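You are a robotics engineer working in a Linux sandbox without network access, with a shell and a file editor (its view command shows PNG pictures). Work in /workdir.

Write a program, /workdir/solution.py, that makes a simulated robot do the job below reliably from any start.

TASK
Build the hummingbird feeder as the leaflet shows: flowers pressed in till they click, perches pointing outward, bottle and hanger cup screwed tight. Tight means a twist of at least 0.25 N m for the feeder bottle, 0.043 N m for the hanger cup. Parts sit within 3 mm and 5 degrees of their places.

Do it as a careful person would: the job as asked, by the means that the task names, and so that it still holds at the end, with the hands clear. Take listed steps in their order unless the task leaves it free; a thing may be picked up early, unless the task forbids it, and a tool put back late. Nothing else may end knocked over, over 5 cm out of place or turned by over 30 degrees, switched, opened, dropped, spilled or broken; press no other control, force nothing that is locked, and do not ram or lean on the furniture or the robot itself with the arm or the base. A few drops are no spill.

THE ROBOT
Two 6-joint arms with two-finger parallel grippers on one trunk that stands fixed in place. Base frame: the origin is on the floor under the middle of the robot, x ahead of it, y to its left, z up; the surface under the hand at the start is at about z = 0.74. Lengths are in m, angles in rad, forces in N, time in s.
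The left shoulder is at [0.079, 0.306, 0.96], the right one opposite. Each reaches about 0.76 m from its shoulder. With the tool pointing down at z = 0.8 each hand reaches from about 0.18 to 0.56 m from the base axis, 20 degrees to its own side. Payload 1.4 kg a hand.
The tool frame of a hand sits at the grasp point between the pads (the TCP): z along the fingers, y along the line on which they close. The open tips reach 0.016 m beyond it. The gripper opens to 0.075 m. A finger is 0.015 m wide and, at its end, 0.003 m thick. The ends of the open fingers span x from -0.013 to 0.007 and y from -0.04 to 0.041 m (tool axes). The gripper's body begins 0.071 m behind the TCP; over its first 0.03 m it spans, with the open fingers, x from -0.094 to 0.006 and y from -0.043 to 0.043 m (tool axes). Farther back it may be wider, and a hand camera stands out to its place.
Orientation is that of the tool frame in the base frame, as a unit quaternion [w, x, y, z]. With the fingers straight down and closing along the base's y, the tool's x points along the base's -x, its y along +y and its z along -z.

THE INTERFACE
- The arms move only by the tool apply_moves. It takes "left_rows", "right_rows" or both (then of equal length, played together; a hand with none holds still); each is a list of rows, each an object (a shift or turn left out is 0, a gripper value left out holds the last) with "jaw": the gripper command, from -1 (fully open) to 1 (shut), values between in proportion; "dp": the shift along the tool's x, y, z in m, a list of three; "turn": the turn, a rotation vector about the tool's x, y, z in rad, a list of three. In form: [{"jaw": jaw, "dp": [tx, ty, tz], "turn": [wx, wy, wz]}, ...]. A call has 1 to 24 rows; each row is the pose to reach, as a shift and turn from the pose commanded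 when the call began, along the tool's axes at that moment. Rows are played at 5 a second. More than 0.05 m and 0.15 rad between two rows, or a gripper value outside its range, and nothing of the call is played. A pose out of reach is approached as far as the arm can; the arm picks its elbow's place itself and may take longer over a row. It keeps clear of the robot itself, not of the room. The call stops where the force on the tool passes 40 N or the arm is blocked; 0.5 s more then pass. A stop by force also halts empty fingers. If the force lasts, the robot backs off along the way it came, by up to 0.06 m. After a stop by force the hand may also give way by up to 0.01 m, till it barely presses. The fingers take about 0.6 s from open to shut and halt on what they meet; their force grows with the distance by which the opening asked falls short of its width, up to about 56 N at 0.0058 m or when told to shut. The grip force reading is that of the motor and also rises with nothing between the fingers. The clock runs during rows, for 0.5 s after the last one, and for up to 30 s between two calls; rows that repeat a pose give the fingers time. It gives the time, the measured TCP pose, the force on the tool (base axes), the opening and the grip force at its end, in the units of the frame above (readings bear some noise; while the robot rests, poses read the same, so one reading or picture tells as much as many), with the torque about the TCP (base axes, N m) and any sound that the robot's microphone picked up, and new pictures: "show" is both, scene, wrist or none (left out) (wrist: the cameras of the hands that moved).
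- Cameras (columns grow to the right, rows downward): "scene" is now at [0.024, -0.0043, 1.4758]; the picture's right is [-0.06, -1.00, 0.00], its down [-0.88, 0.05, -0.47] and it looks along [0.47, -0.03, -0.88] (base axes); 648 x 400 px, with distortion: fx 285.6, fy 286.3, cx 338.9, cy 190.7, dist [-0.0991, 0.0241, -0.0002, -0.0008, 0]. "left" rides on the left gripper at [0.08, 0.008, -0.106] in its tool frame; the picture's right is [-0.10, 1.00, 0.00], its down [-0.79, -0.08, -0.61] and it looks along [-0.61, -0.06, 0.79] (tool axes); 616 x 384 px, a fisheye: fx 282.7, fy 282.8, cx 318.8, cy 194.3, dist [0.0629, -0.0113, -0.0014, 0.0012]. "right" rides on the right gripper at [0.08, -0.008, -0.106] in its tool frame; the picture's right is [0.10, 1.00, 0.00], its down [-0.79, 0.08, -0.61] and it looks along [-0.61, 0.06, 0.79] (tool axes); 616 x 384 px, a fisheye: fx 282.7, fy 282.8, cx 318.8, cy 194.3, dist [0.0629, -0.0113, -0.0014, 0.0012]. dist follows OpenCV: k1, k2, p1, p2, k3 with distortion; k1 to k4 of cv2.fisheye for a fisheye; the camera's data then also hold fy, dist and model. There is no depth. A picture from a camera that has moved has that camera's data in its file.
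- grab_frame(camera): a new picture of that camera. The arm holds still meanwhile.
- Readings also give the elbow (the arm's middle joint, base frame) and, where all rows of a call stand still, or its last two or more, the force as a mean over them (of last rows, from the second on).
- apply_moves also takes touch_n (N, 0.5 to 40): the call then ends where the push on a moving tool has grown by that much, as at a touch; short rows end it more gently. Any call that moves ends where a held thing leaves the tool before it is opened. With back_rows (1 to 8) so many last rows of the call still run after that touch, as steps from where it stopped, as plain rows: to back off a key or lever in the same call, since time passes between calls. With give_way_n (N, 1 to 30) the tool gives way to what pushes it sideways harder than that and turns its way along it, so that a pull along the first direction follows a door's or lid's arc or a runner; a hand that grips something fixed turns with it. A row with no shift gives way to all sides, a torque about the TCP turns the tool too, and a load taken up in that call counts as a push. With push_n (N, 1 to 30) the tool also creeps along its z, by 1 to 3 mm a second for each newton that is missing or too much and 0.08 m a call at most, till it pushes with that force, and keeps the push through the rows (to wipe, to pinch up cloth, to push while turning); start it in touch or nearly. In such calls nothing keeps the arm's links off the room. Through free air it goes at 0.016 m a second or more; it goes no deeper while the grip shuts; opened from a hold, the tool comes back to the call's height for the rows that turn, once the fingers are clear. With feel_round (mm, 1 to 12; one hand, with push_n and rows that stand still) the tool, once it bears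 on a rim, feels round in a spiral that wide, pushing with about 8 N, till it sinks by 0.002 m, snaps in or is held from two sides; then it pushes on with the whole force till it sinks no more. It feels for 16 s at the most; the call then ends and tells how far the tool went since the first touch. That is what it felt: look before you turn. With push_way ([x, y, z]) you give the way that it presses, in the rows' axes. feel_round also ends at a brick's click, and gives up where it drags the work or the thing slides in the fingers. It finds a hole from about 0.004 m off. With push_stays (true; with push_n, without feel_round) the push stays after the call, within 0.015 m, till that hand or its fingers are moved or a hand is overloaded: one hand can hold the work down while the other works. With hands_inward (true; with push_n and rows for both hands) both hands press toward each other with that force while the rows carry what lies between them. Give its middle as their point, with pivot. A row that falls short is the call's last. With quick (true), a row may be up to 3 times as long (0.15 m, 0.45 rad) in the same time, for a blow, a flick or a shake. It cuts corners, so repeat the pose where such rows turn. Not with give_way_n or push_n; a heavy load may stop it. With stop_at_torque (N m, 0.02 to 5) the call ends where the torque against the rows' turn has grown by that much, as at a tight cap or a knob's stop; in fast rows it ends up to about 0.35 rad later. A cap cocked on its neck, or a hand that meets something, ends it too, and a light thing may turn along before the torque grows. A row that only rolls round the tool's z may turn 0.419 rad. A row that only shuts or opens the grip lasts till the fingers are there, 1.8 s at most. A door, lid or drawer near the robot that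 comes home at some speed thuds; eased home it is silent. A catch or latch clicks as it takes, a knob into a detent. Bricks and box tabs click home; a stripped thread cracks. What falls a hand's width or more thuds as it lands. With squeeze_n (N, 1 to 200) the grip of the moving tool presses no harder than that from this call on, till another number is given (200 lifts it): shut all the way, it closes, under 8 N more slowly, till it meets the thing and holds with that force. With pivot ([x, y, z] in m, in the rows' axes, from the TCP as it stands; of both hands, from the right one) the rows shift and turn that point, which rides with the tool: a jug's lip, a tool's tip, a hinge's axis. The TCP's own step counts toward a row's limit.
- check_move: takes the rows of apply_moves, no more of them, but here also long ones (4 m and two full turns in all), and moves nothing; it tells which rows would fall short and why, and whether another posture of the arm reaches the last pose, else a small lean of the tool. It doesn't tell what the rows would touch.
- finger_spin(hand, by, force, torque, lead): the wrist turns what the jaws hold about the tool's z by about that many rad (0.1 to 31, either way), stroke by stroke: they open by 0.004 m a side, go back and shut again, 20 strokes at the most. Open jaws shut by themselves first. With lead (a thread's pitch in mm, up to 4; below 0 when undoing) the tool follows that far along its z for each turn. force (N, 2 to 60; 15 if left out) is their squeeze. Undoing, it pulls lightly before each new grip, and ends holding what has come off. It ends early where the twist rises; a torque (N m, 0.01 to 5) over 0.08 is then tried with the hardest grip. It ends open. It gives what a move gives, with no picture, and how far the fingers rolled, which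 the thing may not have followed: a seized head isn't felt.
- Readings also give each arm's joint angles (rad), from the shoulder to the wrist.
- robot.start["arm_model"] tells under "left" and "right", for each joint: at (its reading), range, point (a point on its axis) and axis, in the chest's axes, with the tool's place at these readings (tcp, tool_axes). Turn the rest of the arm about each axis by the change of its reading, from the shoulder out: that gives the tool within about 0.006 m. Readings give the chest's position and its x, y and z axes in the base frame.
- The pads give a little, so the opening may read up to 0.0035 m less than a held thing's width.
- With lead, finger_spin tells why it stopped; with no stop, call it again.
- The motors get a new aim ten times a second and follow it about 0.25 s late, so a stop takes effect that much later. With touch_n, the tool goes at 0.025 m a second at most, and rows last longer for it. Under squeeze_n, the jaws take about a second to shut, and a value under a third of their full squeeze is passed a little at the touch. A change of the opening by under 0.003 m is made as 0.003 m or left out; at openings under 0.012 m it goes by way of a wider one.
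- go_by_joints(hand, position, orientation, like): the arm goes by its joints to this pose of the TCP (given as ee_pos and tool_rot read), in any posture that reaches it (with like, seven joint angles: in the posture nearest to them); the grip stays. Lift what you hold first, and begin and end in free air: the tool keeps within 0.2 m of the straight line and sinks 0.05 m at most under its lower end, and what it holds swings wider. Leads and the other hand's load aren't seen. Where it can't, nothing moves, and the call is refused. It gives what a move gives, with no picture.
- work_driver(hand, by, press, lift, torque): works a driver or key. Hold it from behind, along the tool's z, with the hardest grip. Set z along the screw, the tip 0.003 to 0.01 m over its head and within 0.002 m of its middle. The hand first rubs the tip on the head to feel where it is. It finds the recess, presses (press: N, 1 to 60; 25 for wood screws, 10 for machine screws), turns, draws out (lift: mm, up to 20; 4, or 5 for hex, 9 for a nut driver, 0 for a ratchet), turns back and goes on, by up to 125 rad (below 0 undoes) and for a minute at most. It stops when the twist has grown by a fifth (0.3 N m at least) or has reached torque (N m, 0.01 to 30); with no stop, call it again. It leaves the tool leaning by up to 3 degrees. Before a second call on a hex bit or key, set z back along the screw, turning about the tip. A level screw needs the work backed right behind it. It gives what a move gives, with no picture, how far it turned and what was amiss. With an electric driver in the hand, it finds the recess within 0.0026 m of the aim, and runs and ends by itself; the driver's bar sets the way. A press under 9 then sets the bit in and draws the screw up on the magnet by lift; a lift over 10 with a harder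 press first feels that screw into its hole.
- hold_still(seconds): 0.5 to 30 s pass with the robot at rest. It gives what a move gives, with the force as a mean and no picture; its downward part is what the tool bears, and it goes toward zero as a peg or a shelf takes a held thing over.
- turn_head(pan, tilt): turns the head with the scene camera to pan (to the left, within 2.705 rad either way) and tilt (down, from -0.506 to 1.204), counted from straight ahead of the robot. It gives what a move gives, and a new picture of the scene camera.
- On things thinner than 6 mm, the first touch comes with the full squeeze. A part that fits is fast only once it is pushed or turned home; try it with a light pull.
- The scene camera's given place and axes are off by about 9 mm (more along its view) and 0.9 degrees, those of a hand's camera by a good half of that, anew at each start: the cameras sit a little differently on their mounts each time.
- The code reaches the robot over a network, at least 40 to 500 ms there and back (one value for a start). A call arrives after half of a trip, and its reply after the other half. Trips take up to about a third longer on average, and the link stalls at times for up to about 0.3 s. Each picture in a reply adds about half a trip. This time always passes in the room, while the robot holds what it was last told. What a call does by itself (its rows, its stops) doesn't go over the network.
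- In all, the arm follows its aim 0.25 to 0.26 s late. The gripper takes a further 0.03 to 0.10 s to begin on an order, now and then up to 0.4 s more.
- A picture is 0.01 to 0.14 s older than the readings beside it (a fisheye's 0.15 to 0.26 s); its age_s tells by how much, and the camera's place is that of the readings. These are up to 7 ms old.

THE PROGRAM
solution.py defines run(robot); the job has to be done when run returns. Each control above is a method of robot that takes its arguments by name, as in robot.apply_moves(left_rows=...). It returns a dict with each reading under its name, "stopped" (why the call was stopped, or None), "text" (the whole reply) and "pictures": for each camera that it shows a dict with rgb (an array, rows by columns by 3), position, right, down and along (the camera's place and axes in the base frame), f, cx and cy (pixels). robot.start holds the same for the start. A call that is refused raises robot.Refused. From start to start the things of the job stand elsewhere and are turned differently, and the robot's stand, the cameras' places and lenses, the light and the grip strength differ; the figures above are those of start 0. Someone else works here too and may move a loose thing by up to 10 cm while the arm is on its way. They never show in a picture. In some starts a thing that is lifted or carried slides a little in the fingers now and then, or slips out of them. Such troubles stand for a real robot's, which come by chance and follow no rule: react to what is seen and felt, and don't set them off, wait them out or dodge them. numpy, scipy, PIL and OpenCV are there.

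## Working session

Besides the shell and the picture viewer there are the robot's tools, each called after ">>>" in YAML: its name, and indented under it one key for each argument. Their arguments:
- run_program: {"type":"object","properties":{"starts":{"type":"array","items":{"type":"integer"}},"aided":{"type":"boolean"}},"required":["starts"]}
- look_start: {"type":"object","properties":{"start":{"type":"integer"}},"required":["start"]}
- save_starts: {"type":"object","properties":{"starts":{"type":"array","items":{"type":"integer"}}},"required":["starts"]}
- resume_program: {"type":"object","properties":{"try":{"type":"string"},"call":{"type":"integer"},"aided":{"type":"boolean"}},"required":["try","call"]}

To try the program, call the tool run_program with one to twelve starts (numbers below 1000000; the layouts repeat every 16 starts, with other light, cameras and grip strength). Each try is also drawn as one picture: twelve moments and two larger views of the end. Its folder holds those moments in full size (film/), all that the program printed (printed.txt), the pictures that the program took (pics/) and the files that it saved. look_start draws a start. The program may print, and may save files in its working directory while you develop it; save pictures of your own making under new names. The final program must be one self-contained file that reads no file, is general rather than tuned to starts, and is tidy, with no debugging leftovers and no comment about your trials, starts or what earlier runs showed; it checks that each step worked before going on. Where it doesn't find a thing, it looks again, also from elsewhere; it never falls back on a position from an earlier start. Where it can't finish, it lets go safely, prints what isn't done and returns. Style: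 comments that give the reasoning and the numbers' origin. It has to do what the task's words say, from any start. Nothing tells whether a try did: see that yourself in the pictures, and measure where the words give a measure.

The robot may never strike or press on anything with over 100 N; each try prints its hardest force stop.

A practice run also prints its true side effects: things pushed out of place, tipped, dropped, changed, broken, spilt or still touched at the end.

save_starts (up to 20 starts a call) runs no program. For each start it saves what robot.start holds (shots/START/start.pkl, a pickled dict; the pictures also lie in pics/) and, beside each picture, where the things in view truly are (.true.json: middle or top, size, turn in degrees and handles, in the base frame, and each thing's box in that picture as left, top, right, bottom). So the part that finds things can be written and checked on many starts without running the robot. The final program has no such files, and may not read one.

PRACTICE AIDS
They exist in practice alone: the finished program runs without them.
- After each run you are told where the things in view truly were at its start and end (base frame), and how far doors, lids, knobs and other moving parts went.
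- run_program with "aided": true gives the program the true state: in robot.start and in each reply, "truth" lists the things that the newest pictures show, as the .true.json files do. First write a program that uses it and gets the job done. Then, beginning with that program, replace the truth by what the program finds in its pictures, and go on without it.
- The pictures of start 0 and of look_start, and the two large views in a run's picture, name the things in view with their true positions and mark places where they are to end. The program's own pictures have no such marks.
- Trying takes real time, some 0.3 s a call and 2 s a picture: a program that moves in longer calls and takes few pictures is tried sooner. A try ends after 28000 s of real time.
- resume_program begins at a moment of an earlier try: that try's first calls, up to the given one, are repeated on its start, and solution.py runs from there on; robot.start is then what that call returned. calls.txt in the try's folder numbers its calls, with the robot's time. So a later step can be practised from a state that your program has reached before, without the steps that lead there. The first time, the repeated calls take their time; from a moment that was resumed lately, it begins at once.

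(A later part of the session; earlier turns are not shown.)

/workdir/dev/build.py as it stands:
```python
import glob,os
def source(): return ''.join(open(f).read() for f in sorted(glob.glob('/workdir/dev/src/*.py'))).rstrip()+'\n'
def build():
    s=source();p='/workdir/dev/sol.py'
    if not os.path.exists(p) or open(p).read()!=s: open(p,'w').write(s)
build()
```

```bash
cd /workdir; cat dev/src/75_finder.py dev/src/80_plans.py
```

```text
# ---------------------------------------------------------------- finding the things

class Finder(Motion):
    """Calibration, and the search for things: coarsely from the head, then closely from the hands."""

    def overview(self):
        self.park(*self.arms)
        picture = self.robot.grab_frame(camera="scene")["pictures"]["scene"]
        return View(picture, self.head, colour_cast(picture["rgb"]))

    def overviews(self):
        """Ever more views of the table, for as long as something is missing."""
        yield self.overview()
        for y in (-0.1, -0.3, -0.5, 0.1, 0.3):
            for x in (self.edge + 0.06, self.edge + 0.22):
                point = np.array([x, y, TABLE])
                try:
                    yield self.look(self.nearer(point), point, distance=0.27, height=0.09)
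                except Failed:
                    pass

    def nearer(self, point):
        """The arm on that side; the other one makes room."""
        arm = self.left if point[1] > 0 else self.right
        self.make_room(arm, point)
        return arm

    def map_table(self, view):
        """Where the leaflets stand (they are far less red than wood), and where the table begins."""
        xs = np.arange(0.14, 0.95, 0.004)
        a, b = chroma(view.from_above(xs, WALL_YS, TABLE))
        paper = np.cumsum((a - view.cast[0] < 0.1) & (a - view.cast[0] > -0.2) & (xs[:, None] > 0.4), 0)
        span = 20
        step = paper[2 * span:] - 2 * paper[span:-span] + paper[:-2 * span]
        step[np.cumsum(np.cumsum(step > 0.6 * span, 0) > 0, 0) > span] = 0  # the nearest step counts
        feet = np.where(step.max(0) > 0.6 * span, xs[span:-span][step.argmax(0)], 9.0)
        self.wall = ndimage.minimum_filter1d(ndimage.median_filter(feet, 3), 3)
        wood = (b - view.cast[1] > 0.3)[:, abs(WALL_YS) < 0.3].mean(1)
        self.edge = xs[np.cumsum(wood - 0.5)[xs < 0.5].argmin()]

    def calibrate(self):
        """Both hands look at the basin from many sides, which shows the errors of their joints and cameras."""
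        for view in self.overviews():
            if view.camera is self.head:
                self.map_table(view)
                overview = view
            self.basin.stand(shift(0.45), 0.2)
            if self.observe(view, self.basin, 0.3):
                break
        else:
            raise Failed("the basin is nowhere to be seen")
        for arm in self.arms:
            ways, found, fingers = [], 0, 0
            self.park(self.other(arm))
            while found < 5 or fingers < 3:
                if len(ways) == 12:
                    raise Failed(f"the {arm.side} camera does not make out the basin and its own fingers")
                arm.jaw = 0.02 if fingers == 1 else FULL_OPENING
                view = self.look(arm, self.basin.middle(), ways, 0.2, 0.09 if found < 2 else 0.07)
                ways.append(unit(self.basin.middle() - view.pose[:3, 3]))
                if fingers < 3:
                    fingers += self.see_fingers(arm, view)
                found += self.observe(view, self.basin)
        overview.pose = self.head.pose()
        self.map_table(overview)
        self.wary = 0.008

    def patches(self, view, kind):
        """Places where a view shows a kind's colour that no known thing explains, strongest first."""
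        xs, ys = np.arange(self.edge - 0.05, 0.8, 3 * MM), np.arange(-0.68, 0.5, 3 * MM)
        board = kind.colour == BOARD
        plane = TABLE + (0.008 if board else min(kind.shape.radius / 2, 0.02))
        like = likeness(kind.colour, view.from_above(xs, ys, plane), view.cast)
        if board:
            like = like - ndimage.gaussian_filter(like, 25)
        like = like * (xs[:, None] < np.interp(ys, WALL_YS, self.wall) - 0.008)
        for thing in self.things:
            if thing.known and (thing.kind.colour != BOARD or board):
                covered = stamp(view.onto_plane(apply(thing.pose(), thing.shape.skin(3 * MM)[0]), plane), xs, ys)
                like = like * (1 - cv2.dilate(covered, np.ones((5, 5), np.uint8)))
        blur = min(kind.shape.radius / 2, 0.025) / (3 * MM)
        like = ndimage.gaussian_filter(like, blur)
        i, j = np.nonzero((like == ndimage.maximum_filter(like, int(3 * blur))) & (like > 0.07))
        return np.c_[xs[i], ys[j], np.full(len(i), plane)][np.argsort(-like[i, j])]

    def inspect(self, place, things):
        """Close views of a place, and which of the things they show."""
        arm, kind = self.nearer(place), things[0].kind
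        views, ways = [], []
        for _ in range(3):
            views.append(self.look(arm, place, ways, 0.27 if kind.colour == BOARD else 0.17, 0.07))
            ways.append(unit(place - views[-1].pose[:3, 3]))
            self.recheck(views[-1], place)
            if len(views) == 1 and kind.colour != BOARD:
                near = [spot for spot in self.patches(views[0], kind) if np.linalg.norm(spot - place) < 0.05]
                if not near:
                    return
                place = min(near, key=lambda spot: np.linalg.norm(spot - place))
            if len(views) > 1 and self.identify(views[-2:], place, things):
                return

    def recheck(self, view, place):
        """Known things next to a place steady the camera's pose."""
        for thing in self.things:
            if thing.known and thing.parent is None and thing.kind.colour != BOARD:
                if np.linalg.norm(thing.middle() - place) < 0.1 + thing.shape.radius:
                    self.observe(view, thing, 0)

    def centred(self, view, place, kind):
        """A board's patch may lie anywhere along it; this gives its middle."""
        if kind.colour != BOARD:
            return place
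        points, colours = kind.shape.skin(0.7 * match_cell(kind.shape.radius))
        pose = match_poses([view], points, colours, turn(Z, circle(30, np.pi)), place, 0.08, (0,), 1, self.known_points(()))[0]
        return np.r_[pose[:2, 3], place[2]]

    def forget_moved(self, view):
        """Loose parts whose colour is gone from their place in the head camera's view count as unknown."""
        if not self.observe(view, self.basin):
            self.basin.stand(self.basin.pose(), 0.03)
        for thing in self.things[1:]:
            if thing.known and thing.parent is None and thing.kind.colour != BOARD:
                points = apply(inverse(view.pose) @ thing.pose(), thing.shape.skin(3 * MM)[0])
                in_sight = apply(view.pose, 0.7 * points)[:, 0].min() > DECK[0]
                if in_sight and likeness(thing.kind.colour, view.sample(view.project(points)[None]), view.cast).mean() < 0.12:
                    thing.known = False

    def search(self, things):
        """Check the head camera's view for changes, and find those of the things whose place is not known."""
        for view in self.overviews():
            if view.camera is self.head:
                self.forget_moved(view)
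            for colour in (RED, COPPER, YELLOW, GREEN, BOARD):
                tried = []
                while len(tried) < 6:
                    missing = [thing for thing in things if not thing.known and thing.kind.colour == colour]
                    places = [place for place in (self.patches(view, missing[0].kind) if missing else ())
                              if all(np.linalg.norm(place - old) > 0.6 * missing[0].shape.radius for old in tried)]
                    if not places:
                        break
                    tried.append(places[0])
                    try:
                        self.inspect(self.centred(view, places[0], missing[0].kind), missing)
                    except Failed:
                        pass
            if all(thing.known or thing.kind.colour == BOARD for thing in things):
                return


# ---------------------------------------------------------------- choosing grips

BACK = 0.035  # the fingers come to a grip, and leave it, straight along themselves from this far
LIFT = 0.03
LEAST = 1.2 * MM  # the tightest clearance that is planned for fingers
HANDOVER = 2.5  # its cost, against those of tight or awkward grips
# The giver's hand poses that are tried for a hand-over: in front of the robot, a little above the table.
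MEETINGS = combos(shift([0.33, 0.41]), shift(y=[-0.1, 0, 0.1]), shift(z=TABLE + np.array([0.09, 0.15])), all_turns(70, 10))


def awkwardness(postures, clearance):
    """A cost for tight spots and for postures near the arm's limits; infinite where it does not go at all."""
    free = leeway(postures).min(-1)
    return np.where((free > 0.06) & (clearance > LEAST), 2 * ramp(free, 0.35, 0.06) + 3 * ramp(clearance, 6 * MM, LEAST), np.inf)


def along(poses, distances):
    return poses[..., None, :, :] @ shift(z=-np.asarray(distances))


class Planner(Finder):
    """Which hand takes a part, and how, so that it can be mounted; by way of the other hand if need be."""

    def hand_clearance(self, arm, postures, openings, without):
        """The least clearance over each row of postures (n, m, 6), with each row's opening."""
        least = np.full(len(postures), -1.0)
        for opening in np.unique(openings):
            rows = np.flatnonzero((openings == opening) & (leeway(postures).min(-1) > 0.06))
            for some in np.array_split(rows, len(rows) // 100 + 1):
                centres, radii = arm_spheres(arm.joints.frames(postures[some]), opening)
                least[some] = np.minimum(self.clearance(centres, radii, without, 6 * MM), from_refusal(arm, postures[some], opening)).min(-1)
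        return least

    def picks(self, arm, thing):
        """For each of a thing's grips: what it costs to take it so where it lies, and how far to open."""
        grips = thing.kind.grips
        poses = thing.pose() @ grips.poses
        postures = arm.solve(np.concatenate([along(poses, [0, 0.012, BACK]), (shift(z=LIFT) @ poses)[:, None]], 1))
        openings = np.minimum(grips.widths + [[16 * MM], [9 * MM]], FULL_OPENING)
        costs = np.array([awkwardness(postures, self.hand_clearance(arm, postures, some, self.family(thing)))
                          + ramp(grips.gaps[k], 4 * MM, 0) + 0.6 * k for k, some in enumerate(openings)])
        choice = costs.argmin(0), np.arange(len(poses))
        return costs[choice] + 1.5 * (1 + poses[:, 2, 2]) + 0.8 * (grips.widths < 6 * MM), openings[choice]

    def puts(self, arm, thing, grips, widths, seats):
        """For each grip: what it costs to mount the thing with it, and the best of the seats (basin's frame)."""
        poses = (self.basin.pose() @ seats)[None] @ grips[:, None]
        flat = poses.reshape(-1, 4, 4)
        postures = arm.solve(np.concatenate([along(flat, [0, 0.015, BACK]), (shift(z=LIFT) @ flat)[:, None]], 1))
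        openings = np.repeat(widths, len(seats)) + 7 * MM
        costs = awkwardness(postures, self.hand_clearance(arm, postures, openings, [thing])) + 5 * (1 + flat[:, 2, 2])
        costs = costs.reshape(len(grips), len(seats))
        return costs.min(1), seats[costs.argmin(1)]

    def meetings(self, giver):
        postures = giver.solve(MEETINGS)
        good = leeway(postures) > 0.2
        centres, radii = arm_spheres(giver.joints.frames(postures[good]), 0.04)
        good[good] = np.minimum(self.clearance(centres, radii), from_refusal(giver, postures[good], 0.04)) > 0.9 * ROOM
        return MEETINGS[good], postures[good]

    def meeting(self, giver, thing, grip, other_grip, choices):
        """The cost of a hand-over between two grips, and the giver's posture for it."""
        taker, (poses, postures) = self.other(giver), choices
        parts = poses @ inverse(grip)
        takes = taker.solve(along(parts @ other_grip, [0, BACK]))
        backs = giver.solve(poses @ shift(z=-BACK))
        # Low, and not over the basin, in case the part should drop.
        costs = (awkwardness(np.concatenate([takes, postures[:, None], backs[:, None]], 1), ROOM) + (parts[:, 2, 3] - TABLE) / 0.12
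                 + ramp(np.linalg.norm(parts[:, :2, 3] - self.basin.pose()[:2, 3], axis=1), 0.14, 0.08)
                 + 2 * ramp(parts[:, 0, 3] - self.edge, 0.08, 0))
        for k in np.argsort(costs)[:12]:
            if np.isinf(costs[k]):
                break
            centres, radii = arm_spheres(taker.joints.frames(takes[k]), FULL_OPENING)
            own_centres, own_radii = arm_spheres(giver.joints.frames(postures[k]), 0.04)
            links = len(LINK_SPHERES)
            apart = min(gaps(centres[:, -links:], radii[-links:], own_centres, own_radii).min(),
                        gaps(centres, radii, own_centres[-links:], own_radii[-links:]).min())
            points = apply(parts[k], thing.shape.skin(8 * MM)[0])
            if min(apart, self.clearance(centres, radii, [thing]).min(), self.clearance(points, 0.005, [thing]),
                   from_refusal(taker, takes[k], FULL_OPENING).min()) > 0.9 * ROOM:
                return costs[k], postures[k]
        return np.inf, None

    @staticmethod
    def share(grip, width, other_grips, other_widths):
        """The gap between two hands on one part, as the second comes open and the first leaves open."""
        out = []
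        for other, other_width in zip(inverse(grip) @ other_grips, other_widths):
            least = -1.0
            if other[2, 2] < 0.55:  # nearer to parallel than this, the grippers' bodies always meet
                least = 1.0
                for first, second, pose in ((width, other_width + 11 * MM, other), (other_width, width + 8 * MM, inverse(other))):
                    still, moving = hand_spheres(first), hand_spheres(second)
                    if least > 0:
                        least = min(least, gaps(apply(along(pose, [0, 0.01, 0.022]), moving[:, :3]), moving[:, 3], still[:, :3], still[:, 3]).min())
            out.append(least)
        return np.array(out)

    def onward(self, giver, thing, grip, width, goals, depth):
        """The cheapest way on from a grip by hand-overs: its cost, the taker's grip and the giver's posture.

        goals: for each arm, what it costs to mount the thing with each grip.
        """
        taker, grips = self.other(giver), thing.kind.grips
        costs = goals[taker].copy() if depth == 1 else np.zeros(len(grips.poses))
        usable = np.flatnonzero(np.isfinite(costs))
        between = self.share(grip, width, grips.poses[usable], grips.widths[usable])
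        costs[usable] += np.where(between > 1.5 * MM, 3 * ramp(between, 7 * MM, 1.5 * MM), np.inf)
        best = np.inf, None, None
        for k in np.argsort(costs)[:8 if depth == 1 else 25]:
            if costs[k] + HANDOVER * depth >= best[0]:
                break
            cost, posture = self.meeting(giver, thing, grip, grips.poses[k], self.choices[giver])
            if depth > 1 and np.isfinite(cost):
                cost += self.onward(taker, thing, grips.poses[k], grips.widths[k], goals, depth - 1)[0]
            best = min(best, (costs[k] + cost + HANDOVER, k, posture), key=lambda way: way[0])
        return best

    def goals(self, thing, seats, arms):
        """What it costs each arm to mount a thing with each of its grips."""
        grips, costs = thing.kind.grips, {}
        self.choices = {arm: self.meetings(arm) for arm in self.arms}
        for arm in self.arms:
            costs[arm] = np.full(len(grips.poses), np.inf)
            if arm in arms:
                costs[arm][grips.mounts] = self.puts(arm, thing, grips.poses[grips.mounts], grips.widths[grips.mounts], seats)[0]
        return costs

    def plan(self, things, goals):
        """The best of the things to take next: (cost, thing, arm, grip's index, opening)."""
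        picks = []
        for thing in things:
            for arm in self.arms:
                costs, openings = self.picks(arm, thing)
                costs = costs + thing.trouble(arm)
                picks += [(costs[k], thing, arm, k, openings[k]) for k in np.flatnonzero(np.isfinite(costs))]
        picks.sort(key=lambda pick: pick[0])
        best = min([(cost + goals[arm][k], thing, arm, k, opening) for cost, thing, arm, k, opening in picks] + [(np.inf,)],
                   key=lambda way: way[0])
        for depth, count in ((1, 60), (2, 6)):
            floor = HANDOVER * depth + min(costs.min() for costs in goals.values())
            for cost, thing, arm, k, opening in picks[:count]:
                if cost + floor + 1 < best[0] and (depth == 1 or np.isinf(best[0])):
                    grips = thing.kind.grips
                    cost += self.onward(arm, thing, grips.poses[k], grips.widths[k], goals, depth)[0]
                    best = min(best, (cost, thing, arm, k, opening), key=lambda way: way[0])
        return best
```

```bash
cd /workdir; cat dev/src/85_handling.py dev/src/90_job.py; cat dev/wrap.py; cat solution.py; cat dev/lg.sh dev/ov.py
```

```text
# ---------------------------------------------------------------- taking, handing over, inserting

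FOR_GRIP = spread((1.2 * MM, 0.8 * MM, 1.2 * MM), 0.04)  # allowed misses, along and about the tool's axes
FOR_FIT = spread((0.4 * MM, 0.4 * MM, 1.5 * MM), (0.02, 0.02, 0.012))  # and a part's; the fits have under 1 mm of play


class Handling(Planner):
    def sight(self, arm, *things):
        """A new view from the arm where it stands, which has to show these things."""
        view = arm.view()
        for thing in things:
            if not self.observe(view, thing):
                raise Failed(f"the {arm.side} camera does not find the {thing.kind.name}")

    def reach_for(self, arm, thing, grip, opening):
        """Bring the open fingers round a thing, looking at it on the way."""
        planned = thing.pose() @ grip
        arm.set_jaw(opening)
        before, there = arm.solve(along(planned, [BACK, -0.003]))
        self.go(arm, before, [there])
        for back in (0.018, 0):
            self.sight(arm, thing)
            target = thing.pose() @ grip
            if np.linalg.norm(target[:3, 3] - planned[:3, 3]) > 6 * MM or angle_between(target, planned) > 0.12:
                raise Changed(f"the {thing.kind.name} is not where it was")
            arm.glide(target @ shift(z=-back))
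            arm.settle(np.eye(4), target @ shift(z=-back), FOR_GRIP)
            if np.linalg.norm(arm.pose()[:3, 3] - (target @ shift(z=-back))[:3, 3]) > 4 * MM:
                raise Failed(f"the {arm.side} hand does not get to the {thing.kind.name}")

    def back_off(self, arm):
        """Draw the hand back along its fingers; where the arm cannot, then upward."""
        for back, up in ((BACK, 0), (BACK / 2, LIFT / 2), (0, LIFT), (BACK / 3, 0)):
            pose = shift(z=up) @ arm.pose() @ shift(z=-back)
            if leeway(arm.line_to(pose, 4)).min() > 0:
                return arm.glide(pose, 0.005)

    def close_on(self, arm, thing, width):
        arm.relax()
        arm.set_jaw(0, squeeze_n=thing.kind.squeeze)
        # The pads give by up to 3.5 mm; gripped over a corner, a part is up to a tenth wider.
        if not width - 4 * MM < arm.width < 1.1 * width + 1.5 * MM:
            raise Failed(f"the {arm.side} fingers have not closed on the {thing.kind.name}")
        arm.span = width

    def hold(self, arm, thing):
        thing.put(arm.hand, thing.pose(), spread((1 * MM, 2 * MM, 1 * MM), 0.08), SLACK_HELD)
        arm.held = thing

    def open_up(self, arm):
        """Open a little; first the springs are unwound, or the hand would jump."""
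        arm.relax()
        arm.set_jaw(arm.span + 8 * MM)
        arm.held = None

    def take(self, arm, thing, k, opening):
        grips = thing.kind.grips
        self.make_room(arm, thing.middle())
        self.reach_for(arm, thing, grips.poses[k], opening)
        self.close_on(arm, thing, grips.widths[k])
        self.hold(arm, thing)
        arm.glide(shift(z=LIFT) @ arm.pose(), 0.005)
        self.observe(arm.view(), thing)

    def hand_over(self, giver, k, posture):
        thing, taker = giver.held, self.other(giver)
        grips = thing.kind.grips
        self.park(taker)
        self.go(giver, posture)
        self.observe(giver.view(), thing)
        self.reach_for(taker, thing, grips.poses[k], grips.widths[k] + 11 * MM)
        self.close_on(taker, thing, grips.widths[k])
        self.hold(taker, thing)
        self.open_up(giver)
        self.back_off(giver)
        self.observe(taker.view(), thing)

    def bring(self, arm, mounts, seats, goals):
        """Hand the held part over until a hand can mount it; gives that arm and the seat."""
        thing = arm.held
        for _ in range(4):
            grip = inverse(thing.value)
            (cost,), (seat,) = self.puts(arm, thing, grip[None], np.array([arm.span]), seats)
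            cost = cost if mounts else np.inf
            for depth in (1, 2):
                other_cost, k, posture = self.onward(arm, thing, grip, arm.span, goals, depth)
                if np.isfinite(min(cost, other_cost)):
                    break
            else:
                break
            if cost < other_cost + 1:
                return arm, seat
            self.hand_over(arm, k, posture)
            arm = self.other(arm)
            mounts = np.isfinite(goals[arm][k])
        raise Failed(f"no hand can mount the {thing.kind.name} as it is held")

    def lay_down(self, arm):
        """Put the held part on a free spot of the table, as low-lying as the grip allows."""
        thing = arm.held
        spots = combos(shift(self.edge + np.array([0.08, 0.14, 0.2])), shift(y=np.arange(-0.42, 0.43, 0.06)))
        spots = spots[self.clearance(spots[:, None, :3, 3] + [0, 0, TABLE + 0.02], thing.shape.radius, table=False) > 0.9 * ROOM]
        turns = combos(turn(Z, circle(8)), turn(Y, np.array([0, -30, 30, -60]) * DEG), turn(X, np.array([0, -30, 30]) * DEG), DOWN, thing.value)
        points = apply(turns, thing.shape.skin(8 * MM)[0])
        middles, heights = points.mean(1), points[..., 2].min(1) - thing.kind.glass
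        parts = combos(spots, shift(-middles[:, 0], -middles[:, 1], TABLE + 2 * MM - heights) @ turns)
        hands = parts @ inverse(thing.value)
        postures = arm.solve(np.concatenate([along(hands, [0, BACK]), (shift(z=LIFT) @ hands)[:, None]], 1))
        costs = (awkwardness(postures, ROOM) + np.tile(middles[:, 2] - heights, len(spots)) / 0.004 + hands[:, 2, 2]
                 + np.linalg.norm(hands[:, :3, 3] - [0.38, -0.15 * arm.sign, TABLE], axis=1) / 0.1)
        self.park(self.other(arm))
        for k in np.argsort(costs)[:min(600, np.isfinite(costs).sum())]:
            if self.hand_clearance(arm, postures[k][None], np.array([arm.span + 8 * MM]), [thing])[0] > 3 * MM:
                self.go(arm, postures[k, 2])
                arm.glide(hands[k], 0.005)
                self.open_up(arm)
                thing.lose()  # it may tumble
                return self.back_off(arm)
        raise Failed(f"there is no room to lay the {thing.kind.name} down")

    def height(self, thing, seat):
        return (inverse(self.basin.pose() @ seat) @ thing.pose())[2, 3]

    def watch(self, arms, thing):
        """Views of a part and the basin from these arms; tells how many showed both."""
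        views = [arm.view() for arm in arms]
        return sum([all([self.observe(view, self.basin), self.observe(view, thing)]) for view in views])

    def spot(self, arm, point):
        """Post the other arm's camera across this one's line of sight, where it can; gives the arms that see."""
        try:
            self.post(self.other(arm), point, [unit(point - arm.camera.pose()[:3, 3])], 0.2, without=[self.basin])
        except Failed:
            return [arm]
        return [arm, self.other(arm)]

    def insert(self, arm, seat, mouth):
        """Lower the held part onto its seat.  mouth: the height over the seat at which the two first meet."""
        thing, watchers = arm.held, [arm]

        def at(height):
            return self.basin.pose() @ seat @ shift(z=height)

        self.make_room(arm, self.basin.middle())
        above, pressed = arm.solve(at(np.array([mouth + 0.018, -0.015])) @ inverse(thing.value))
        self.go(arm, above, [pressed])
        self.sight(arm, self.basin)
        for attempt in range(4):
            arm.glide(at(mouth + 0.005) @ inverse(thing.value), 0.005)
            if attempt == 1:
                watchers = self.spot(arm, at(mouth)[:3, 3])
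            if not self.watch(watchers, thing):
                continue
            arm.settle(thing.value, at(mouth + 0.003), FOR_FIT)
            self.watch(watchers, thing)
            for height in np.linspace(mouth + 0.001, 0.001, int(mouth / 0.003) + 1):
                if self.height(thing, seat) > height - 0.001:
                    arm.settle(thing.value, at(height), FOR_FIT, 4)
                if self.height(thing, seat) > height + 0.003:
                    break
            self.watch(watchers, thing)
            if self.height(thing, seat) < mouth - 0.003:
                return watchers
            arm.glide(shift(z=0.012) @ arm.pose(), 0.005)
        raise Failed(f"the {thing.kind.name} does not go into its seat")


# ---------------------------------------------------------------- the job

class Step:
    """One part to mount.  seats: its poses in the basin's frame that are all the same place.
    mouth: how far over its seat it first meets the basin.  forces: the pushes (N) that it gets."""

    def __init__(self, name, kind, seats, mouth, forces=()):
        self.name, self.kind, self.seats, self.mouth, self.forces = name, kind, seats, mouth, forces


COVER_STEPS = [Step("cover", COVER, shift(z=0.026) @ turn(Z, THIRDS), 0.0126, [6])]
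FLOWER_STEPS = [Step(f"flower {k + 1}", FLOWER, turn(Z, angle) @ shift(TUBE_CIRCLE * MM, 0, 0.0195) @ turn(Z, circle(12)), 0.0127,
                     [8, 13, 18, 23, 28]) for k, angle in enumerate(THIRDS)]
PERCH_STEPS = [Step(f"perch {k + 1}", PERCH, (turn(Z, angle) @ shift(SOCKET_CIRCLE * MM, 0, 0.0034))[None], 0.0188, [8, 14])
               for k, angle in enumerate(THIRDS)]


class Job(Handling):
    def __init__(self, robot):
        super().__init__(robot)
        self.done = {}

    def recover(self):
        """After a mishap: empty hands, clear of everything, and lost parts marked as such."""
        for arm in self.arms:
            if arm.held and arm.width < arm.span - 4 * MM:
                arm.held.lose()
                arm.held = None
        for arm in sorted(self.arms, key=lambda arm: arm.held is not None):
            if arm.held:
                arm.glide(shift(z=LIFT) @ arm.pose(), 0.005)
                self.lay_down(arm)
            elif self.room(arm, arm.q[None])[0] < 0.5 * ROOM:
                if arm.jaw == 0:
                    self.open_up(arm)
                self.back_off(arm)

    def loose(self, kind):
        return [thing for thing in self.things if thing.kind is kind and thing not in self.done.values()]

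    def fetch(self, steps):
        """Get a part for one of these steps into a hand that can mount it; gives the arm, the step and the seat."""
        things = self.loose(steps[0].kind)
        seats = np.concatenate([step.seats for step in steps])
        goals = self.goals(things[0], seats, self.arms)
        for attempt in range(3):
            cost, *pick = self.plan([thing for thing in things if thing.known], goals)
            if np.isinf(cost):
                break
            thing, first, k, opening = pick
            try:
                self.take(first, thing, k, opening)
                arm, seat = self.bring(first, np.isfinite(goals[first][k]), seats, goals)
                return arm, min(steps, key=lambda step: np.linalg.norm(step.seats[0, :3, 3] - seat[:3, 3])), seat
            except Failed as mishap:
                if isinstance(mishap, Changed) and thing.parent is None and attempt < 2:
                    self.recover()
                    continue
                thing.failed.append((first, k))
                if thing.parent is None:
                    thing.lose()
                raise
        raise Failed(f"there is no way to take and mount a {steps[0].kind.name}")

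    def release(self, arm):
        """Leave the held part on the basin."""
        thing = arm.held
        self.open_up(arm)
        thing.put(self.basin, thing.pose(), spread(1.5 * MM, 0.04), SLACK_MOUNTED)
        self.back_off(arm)

    def mount(self, steps):
        arm, step, seat = self.fetch(steps)
        thing = arm.held
        watchers = self.insert(arm, seat, step.mouth)
        arm.heard = ""
        for force in step.forces:
            arm.press(thing.middle(), -force * Z)
            if "snap" in arm.heard:
                break
        self.release(arm)
        if not self.watch(watchers, thing) or abs(self.height(thing, seat)) > 3 * MM:
            thing.lose()
            raise Failed(f"the {thing.kind.name} is not on its seat")
        self.done[step.name] = thing

    def work_through(self, steps):
        """These steps, in any order.  Tells whether all are done."""
        mishaps = 0
        while mishaps < 8:
            left = [step for step in steps if step.name not in self.done]
            if not left:
                return True
            try:
                self.mount(left)
            except Failed:
                mishaps += 1
                self.recover()
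                self.search([thing for thing in self.things if thing.kind.colour != BOARD])
        return False
"""dev wrapper: logging, overlays, checkpoints"""
import sys,os,time,pickle,traceback,importlib
sys.path.insert(0,'/workdir/dev')
import build, numpy as np, cv2
import sol
from sol import *
np.set_printoptions(precision=3,suppress=True,linewidth=200)
LOG=open('log.txt','a')
def log(*a): print(*a,file=LOG,flush=True)
class Proxy:
    def __init__(s,r): s.r=r;s.n=0;s.start=r.start;s.Refused=r.Refused;s.last=r.start;s.t=0
    def __getattr__(s,k):
        f=getattr(s.r,k)
        def g(**kw):
            s.n+=1
            try: r=f(**kw)
            except s.r.Refused as e:
                log(f'[{s.n}] REFUSED',k,e);raise
            if 'time_s' in r: s.t=r['time_s'];s.last=r
            extra=[l for l in r.get('text','').split('\n') if l and not l.startswith(('time_s','left_','right_','chest','head pan','left joints','right joints'))]
            if k!='grab_frame' and not (k=='check_move' and 'short' not in r['text']) and (extra or r.get('stopped')): log(f'[{s.n}] {k}:',' | '.join(extra)[:600])
            return r
        return g
P=None;JOB=None
def overlay(view,bodies_own,others,z=None,size=330):
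    U=[view.project(view.outline(sh,p,others+bodies_own)[0]) for sh,p in bodies_own]
    U=np.vstack(U)
    if len(U)<3: U=np.array([[0,0],[600,380.]])
    c=(U.min(0)+U.max(0))/2;h=max(np.ptp(U,axis=0).max()/2+14,25);z=size/2/h
    M=np.array([[z,0,size/2-z*c[0]],[0,z,size/2-z*c[1]]])
    im=cv2.warpAffine(np.clip(view.image*1.25,0,255).astype(np.uint8)[:,:,::-1],M,(size,size),flags=cv2.INTER_CUBIC)
    for p in (U@M[:,:2].T+M[:,2]).round().astype(int): cv2.circle(im,tuple(p.tolist()),0,(255,255,0),2 if z>2.5 else 1)
    return im
def save(name,im,text=''):
    os.makedirs('ov',exist_ok=True);cv2.putText(im,f'{name} {text}',(3,12),0,.42,(255,255,255),1);cv2.imwrite(f'ov/{name}.jpg',im)
def nm(t): return t.kind.name.split()[-1 if t.kind is CUP else 0]+(str(JOB.things.index(t)) if t.kind in(FLOWER,PERCH) else 'B' if t.kind.colour==BOARD else '')
def ps(M): return '(%.1f %.1f %.1f | yaw %.1f tilt %.1f)'%(*(M[:3,3]*1e3-[0,0,740]),np.degrees(np.arctan2(M[1,0],M[0,0])),np.degrees(np.arccos(np.clip(M[2,2],-1,1))))
def tw(t): return '[%.1f %.1f %.1f mm %.1f %.1f %.1f deg]'%(*(t[:3]*1e3),*np.degrees(t[3:]))
FITS=[]
_fi=Fit.__init__
def fi(s,*a): _fi(s,*a);FITS.append(s)
Fit.__init__=fi
def cam(view): return 'S' if view.camera is JOB.head else 'L' if view.camera is JOB.left.camera else 'R'
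_ob=Scene.observe
def ob(s,view,thing,reach=0.13):
    FITS.clear();before=inverse(view.camera.pose())@thing.pose();v0=thing.value;t=time.time()
    ok=_ob(s,view,thing,reach)
    after=inverse(view.camera.pose())@thing.pose();d=to_twist(inverse(before)@after)
    sup=' '.join('%.2f'%f.support for f in FITS)
    log(f'[{P.n}] obs {cam(view)} {nm(thing)} {"ok" if ok else "NO"} sup {sup} n {FITS[0].count[1]:.0f} rel {tw(d)} own {np.linalg.norm(v0[:3,3]-thing.value[:3,3])*1e3:.1f} {time.time()-t:.1f}s')
    if reach or not ok:
        fam=s.family(thing);save(f'{P.n:04d}{cam(view)}_{nm(thing)}',overlay(view,[(m.shape,m.pose()) for m in fam],s.bodies(fam)),('ok ' if ok else 'NO ')+'%.2f'%max(f.support for f in FITS))
    return ok
Scene.observe=ob
_sf=Scene.see_fingers
def sf(s,arm,view):
    FITS.clear();b=arm.camera.value;ok=_sf(s,arm,view)
    log(f'[{P.n}] fingers {cam(view)} sup {max(f.support for f in FITS):.2f} cam {tw(to_twist(inverse(b)@arm.camera.value))}')
    save(f'{P.n:04d}{cam(view)}_fingers',overlay(view,[(fingers_shape(arm.width),arm.pose())],[]));return ok
Scene.see_fingers=sf
J=[]
_ju=Scene.judge
def ju(s,*a):
    r=_ju(s,*a);J.append(r[0]);return r
Scene.judge=ju
_id=Scene.identify
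def idn(s,views,place,things):
    J.clear();t=time.time();th=_id(s,views,place,things)
    log(f'[{P.n}] IDENT at {place[:2]} ->',nm(th)+ps(th.pose()) if th else None,np.round(sorted(J)[::-1][:6],2),f'{time.time()-t:.1f}s')
    for k,v in enumerate(views):
        if th: save(f'{P.n:04d}id{k}_{nm(th)}',overlay(v,[(th.shape,th.pose())],s.bodies([th])),'%.2f'%max(J))
        else: save(f'{P.n:04d}id{k}_none',overlay(v,[(things[0].shape,shift(*place))],[]),'%.2f'%max(J))
    return th
Scene.identify=idn
REC=open('rec.pkl','ab')
_up=Scene.update
def up(s,view,nodes,fit):
    if view.camera is not s.head:
        arm=s.left if view.camera is s.left.camera else s.right;own=adjoint(fit.measured[0]);H=own.T@fit.terms[0][0]@own
        pickle.dump(dict(n=P.n,side=arm.side,q=arm.q,aim=arm.aim,play=arm.joints.play,width=arm.width,thing=nm(nodes[0]) if isinstance(nodes[0],Thing) else 'fingers',
            rel=inverse(view.pose)@fit.pose,H=H,sup=fit.support,world=fit.pose,mount=arm.camera.value,parent=nodes[0].parent is not None),REC);REC.flush()
    _up(s,view,nodes,fit)
Scene.update=up
_F=Failed.__init__
def finit(s,*a):
    _F(s,*a);log(f'[{P.n if P else 0}] FAILED',*a)
Failed.__init__=finit
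class Pk(pickle.Pickler):
    def persistent_id(s,o):
        if isinstance(o,Proxy): return 'robot'
        return IDS.get(id(o))
class Un(pickle.Unpickler):
    def persistent_load(s,k): return P if k=='robot' else OBJ[k]
OBJ={k:v for k,v in vars(sol).items() if isinstance(v,Kind) or k.startswith('SLACK')}
OBJ.update({f'B{i}':b for i,b in enumerate(BOARDS)});OBJ.update({k+'.shape':v.shape for k,v in list(OBJ.items()) if isinstance(v,Kind)})
IDS={id(v):k for k,v in OBJ.items()}
def checkpoint(tag):
    os.makedirs('ck',exist_ok=True);Pk(open(f'ck/{P.n}.pkl','wb')).dump(JOB.__dict__);log(f'[{P.n}] CHECKPOINT {tag} t={P.t:.0f} cpu={time.process_time():.0f}')
def restore(path,cls):
    global JOB
    JOB=cls.__new__(cls);JOB.__dict__.update(Un(open(path,'rb')).load())
    for a in JOB.arms:
        if not hasattr(a,'lags'): a.lags=np.array([-FRICTION,FRICTION])
    return JOB
def begin(robot,cls,resume=None):
    global P,JOB
    P=Proxy(robot)
    if resume:
        P.n=int(os.path.basename(resume)[:-4]);return restore(resume,cls)
    JOB=cls(P);return JOB
def state():
    for t in JOB.things:
        if t.known: log('  ',nm(t),ps(t.pose()),'mid',t.middle())
        else: log('  ',nm(t),'unknown')

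_se=Arm.settle
def se(s,held,target,allowed,tries=5):
    n=P.n;m0=to_twist(inverse(s.pose()@held)@target);ok=_se(s,held,target,allowed,tries)
    log(f'[{P.n}] settle {s.side[0]} {"ok" if ok else "NO"} {P.n-n} {tw(m0)} -> {tw(to_twist(inverse(s.pose()@held)@target))}');return ok
Arm.settle=se
def traced(cls,name,before=None,after=None):
    f=getattr(cls,name)
    def g(s,*a,**k):
        if before: log(f'[{P.n}] >{name}',before(s,*a,**k))
        r=f(s,*a,**k)
        if after: log(f'[{P.n}] <{name}',after(s,r,*a,**k))
        return r
    setattr(cls,name,g)
def gr(t,k):
    g=t.kind.grips;return f'k{k} w{g.widths[k]*1e3:.0f} at {g.poses[k][:3,3]*1e3} z {g.poses[k][:3,2]}'
traced(Handling,'take',lambda s,a,t,k,o:f'{a.side} {nm(t)} {ps(t.pose())} {gr(t,k)} open {o*1e3:.0f} tilt {np.degrees(np.arccos(-(t.pose()@t.kind.grips.poses[k])[2,2])):.0f}',
   lambda s,r,a,t,k,o:f'width {a.width*1e3:.1f} grip off {tw(to_twist(t.value@t.kind.grips.poses[k]))}')
traced(Handling,'hand_over',lambda s,a,k,p:f'{a.side} {gr(a.held,k)} at {ps(a.read_pose(p))}',lambda s,r,a,k,p:f'width {s.other(a).width*1e3:.1f} grip off {tw(to_twist(s.other(a).held.value@s.other(a).held.kind.grips.poses[k]))}')
traced(Handling,'insert',lambda s,a,seat,*r:f'{a.side} seat {seat[:3,3]*1e3} basin {ps(s.basin.pose())}')
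traced(Handling,'watch',None,lambda s,r,arms,t:f'{r}/{len(arms)} in basin {ps(shift(z=.74)@inverse(s.basin.pose())@t.pose())} sd {tw(np.sqrt(np.abs(np.diag(s.doubt(t,s.basin)))))}')
traced(Arm,'press',None,lambda s,r,p,f:f'{f} z {s.pose()[2,3]*1e3-740:.1f} F {P.last[s.side+"_force"]} w {s.width*1e3:.1f}')
FR=open('fr.pkl','ab')
_pl=Arm.play
def pl(s,aims,**o):
    q0,a0=s.q,s.aim
    try: _pl(s,aims,**o)
    finally: pickle.dump(dict(n=P.n,side=s.side,q0=q0,a0=a0,aims=np.array(aims),q=s.q,held=s.held and s.held.kind.name,F=P.last[s.side+'_force'],M=P.last[s.side+'_moment']),FR);FR.flush()
Arm.play=pl
traced(Handling,'lay_down',lambda s,a:f'{a.side} {nm(a.held)}')
traced(Job,'mount',None,lambda s,r,st:checkpoint('mounted '+list(s.done)[-1]))
traced(Job,'fetch',None,lambda s,r,st:checkpoint('held '+r[1].name))
import sys; sys.path.insert(0,'/workdir/dev')
from wrap import *
import wrap
def run(robot):
    job=begin(robot,Job,'/workdir/runs/014_start11/ck/252.pkl')
    job.done={'cover':job.cover,'flower 2':job.things[8],'flower 3':job.things[6]}
    try:
        for steps in (FLOWER_STEPS,PERCH_STEPS):
            if not job.work_through(steps): break
        state();job.park(*job.arms);checkpoint('parked')
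        a=job.left;log('lags',a.lags*1e3,job.right.lags*1e3)
        job.go(a,a.solve((shift(.30,.25,.85)@turn(Z,np.pi)@DOWN)[None])[0])
        try: a.glide(shift(-.07)@a.pose())
        except Failed: pass
        log('after',(a.aim-a.q)*1e3,wrap.P.last['text'])
        for d in ([.04,0,0],[0,0,.03],[0,0,-.03],[0,.03,0],[0,-.03,0]):
            t=shift(*d)@a.pose();a.glide(t);log(d,(a.aim-a.q)*1e3,tw(to_twist(inverse(a.pose())@t)))
    except Exception:
        log(traceback.format_exc()); print('EXC')
#!/bin/bash
# lg.sh RUN [level]: brief log
f=$(ls -d /workdir/runs/$1* | head -1)/log.txt
if [ "$2" = v ]; then P="XXX"; elif [ "$2" = m ]; then P="settle . ok|obs . .* ok|<fetch|<mount|^   "; else P="settle |obs . .* ok|<fetch|<mount|^   |<watch|<press|fingers [LR] sup|CHECKPOINT held|^  File|IDENT.*B\(|sup 0.00 n 0"; fi
grep -v -E "$P" $f | cut -c1-${W:-175}
import sys,glob,cv2,numpy as np
def tile(ims,cols,out):
    h=max(i.shape[0] for i in ims);w=max(i.shape[1] for i in ims)
    ims=[cv2.copyMakeBorder(i,0,h-i.shape[0],0,w-i.shape[1],0) for i in ims]
    while len(ims)%cols: ims.append(np.zeros_like(ims[0]))
    cv2.imwrite(out,np.vstack([np.hstack(ims[i:i+cols]) for i in range(0,len(ims),cols)]))
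run=glob.glob('/workdir/runs/'+sys.argv[1].replace(':','_start')+('' if ':' in sys.argv[1] else '_*'))[0];ims=[]
for pat in sys.argv[2:]:
    if pat[0]=='p':
        calls=[int(l.split()[0]) for l in open(run+'/calls.txt') if 'grab_frame' in l or 'turn_head' in l]
        fs=sorted((f for f in glob.glob(f'{run}/pics/*.png') if '/000_' not in f),key=lambda f:int(f.split('/')[-1].split('_')[0]));calls=calls[-len(fs):]
        for f in [f for c,f in zip(calls,fs) if c>=int(pat[1:])][:1]:
            im=cv2.imread(f);cv2.putText(im,f.split('/')[-1],(3,12),0,.45,(255,255,255),1);ims.append(im)
    elif '-' in pat:
        a,b=map(int,pat.split('-'));ims+=[cv2.imread(f) for f in sorted(glob.glob(f'{run}/ov/*')) if a<=int(f.split('/')[-1][:4])<=b]
    else: ims+=[cv2.imread(f) for f in sorted(glob.glob(f'{run}/ov/*{pat}*'))]
print(len(ims));tile(ims,min(len(ims),4 if ims[0].shape[1]<400 else 2),'/workdir/tmp/a.png')
```

```bash
cd /workdir; sed -i "s/'chest','head pan'/'stops so far','chest','head pan'/" dev/wrap.py; python dev/ov.py 019 300-322; grep -E "^\[(29[0-9]|3[01][0-9]|32[0-3])\]" runs/019*/log.txt | grep -v "stops so far" | cut -c1-190 | tail -32
```

```text
4
[292] obs L basin ok sup 0.59 0.67 0.69 0.44 n 522 rel [-1.8 -0.5 -0.8 mm 0.0 0.0 -0.2 deg] own 0.0 1.3s
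[294] obs L basin ok sup 0.67 0.67 n 616 rel [-0.2 -0.1 -0.0 mm -0.0 0.1 0.1 deg] own 0.0 0.7s
[294] obs L flower4 ok sup 0.52 0.74 0.71 0.74 0.73 0.76 0.73 0.72 0.70 0.62 0.71 0.63 n 79 rel [-2.8 -0.2 -0.2 mm -0.5 9.0 -0.9 deg] own 2.8 0.4s
[294] <watch 1/1 in basin (36.7 0.6 36.8 | yaw -0.8 tilt 9.3) sd [1.0 0.1 0.2 mm 0.5 0.9 1.2 deg]
[299] settle l NO 5 [3.5 -0.5 -1.0 mm 0.5 -9.3 0.8 deg] -> [0.5 0.8 -0.0 mm 0.8 -4.8 0.3 deg]
[300] obs L basin ok sup 0.64 0.65 n 660 rel [-0.1 0.1 0.9 mm 0.1 -0.1 0.1 deg] own 0.0 0.9s
[300] obs L flower4 ok sup 0.57 0.59 0.52 0.55 0.43 0.47 0.59 0.51 0.51 0.48 0.53 0.51 n 73 rel [0.1 0.0 -0.0 mm 0.1 0.1 0.0 deg] own 0.1 0.4s
[300] <watch 1/1 in basin (39.7 -1.0 34.3 | yaw -0.4 tilt 5.0) sd [0.8 0.1 0.1 mm 0.4 0.5 0.9 deg]
[304] settle l NO 4 [0.4 1.0 -1.1 mm 0.8 -5.0 0.3 deg] -> [0.7 0.8 0.0 mm 0.6 -3.2 0.3 deg]
[308] settle l NO 4 [0.9 0.9 -3.1 mm 0.6 -3.2 0.3 deg] -> [1.3 0.7 0.9 mm 0.2 -2.2 0.2 deg]
[312] settle l NO 4 [1.5 0.7 -2.3 mm 0.2 -2.2 0.2 deg] -> [0.5 0.5 0.5 mm 0.2 -1.5 0.2 deg]
[316] settle l NO 4 [0.6 0.5 -2.7 mm 0.2 -1.5 0.2 deg] -> [1.0 0.4 0.4 mm 0.1 -1.1 0.1 deg]
[318] settle l ok 2 [1.1 0.4 -2.8 mm 0.1 -1.1 0.1 deg] -> [0.2 0.3 -0.5 mm 0.1 -0.8 0.0 deg]
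[319] obs L basin ok sup 0.50 0.61 0.48 0.22 n 794 rel [0.0 0.1 -0.8 mm -0.1 -0.5 0.1 deg] own 0.0 2.2s
[319] obs L flower4 NO sup 0.01 0.02 0.01 0.04 0.00 0.00 0.07 0.00 0.02 0.00 0.01 0.00 n 23 rel [0.0 0.0 0.0 mm 0.0 0.0 0.0 deg] own 0.0 0.4s
[319] <watch 0/1 in basin (40.0 -0.5 21.4 | yaw -0.1 tilt 1.2) sd [0.8 0.1 0.1 mm 0.4 0.5 0.9 deg]
[320] <press [-0. -0. -8.] z 45.6 F [1.1, -1.4, 5.5] w 23.6
[322] FAILED the left arm stopped: stopped in row 5 (left hand): the arm was blocked; the commanded pose is now the measured one
[323] >lay_down left flower4
```

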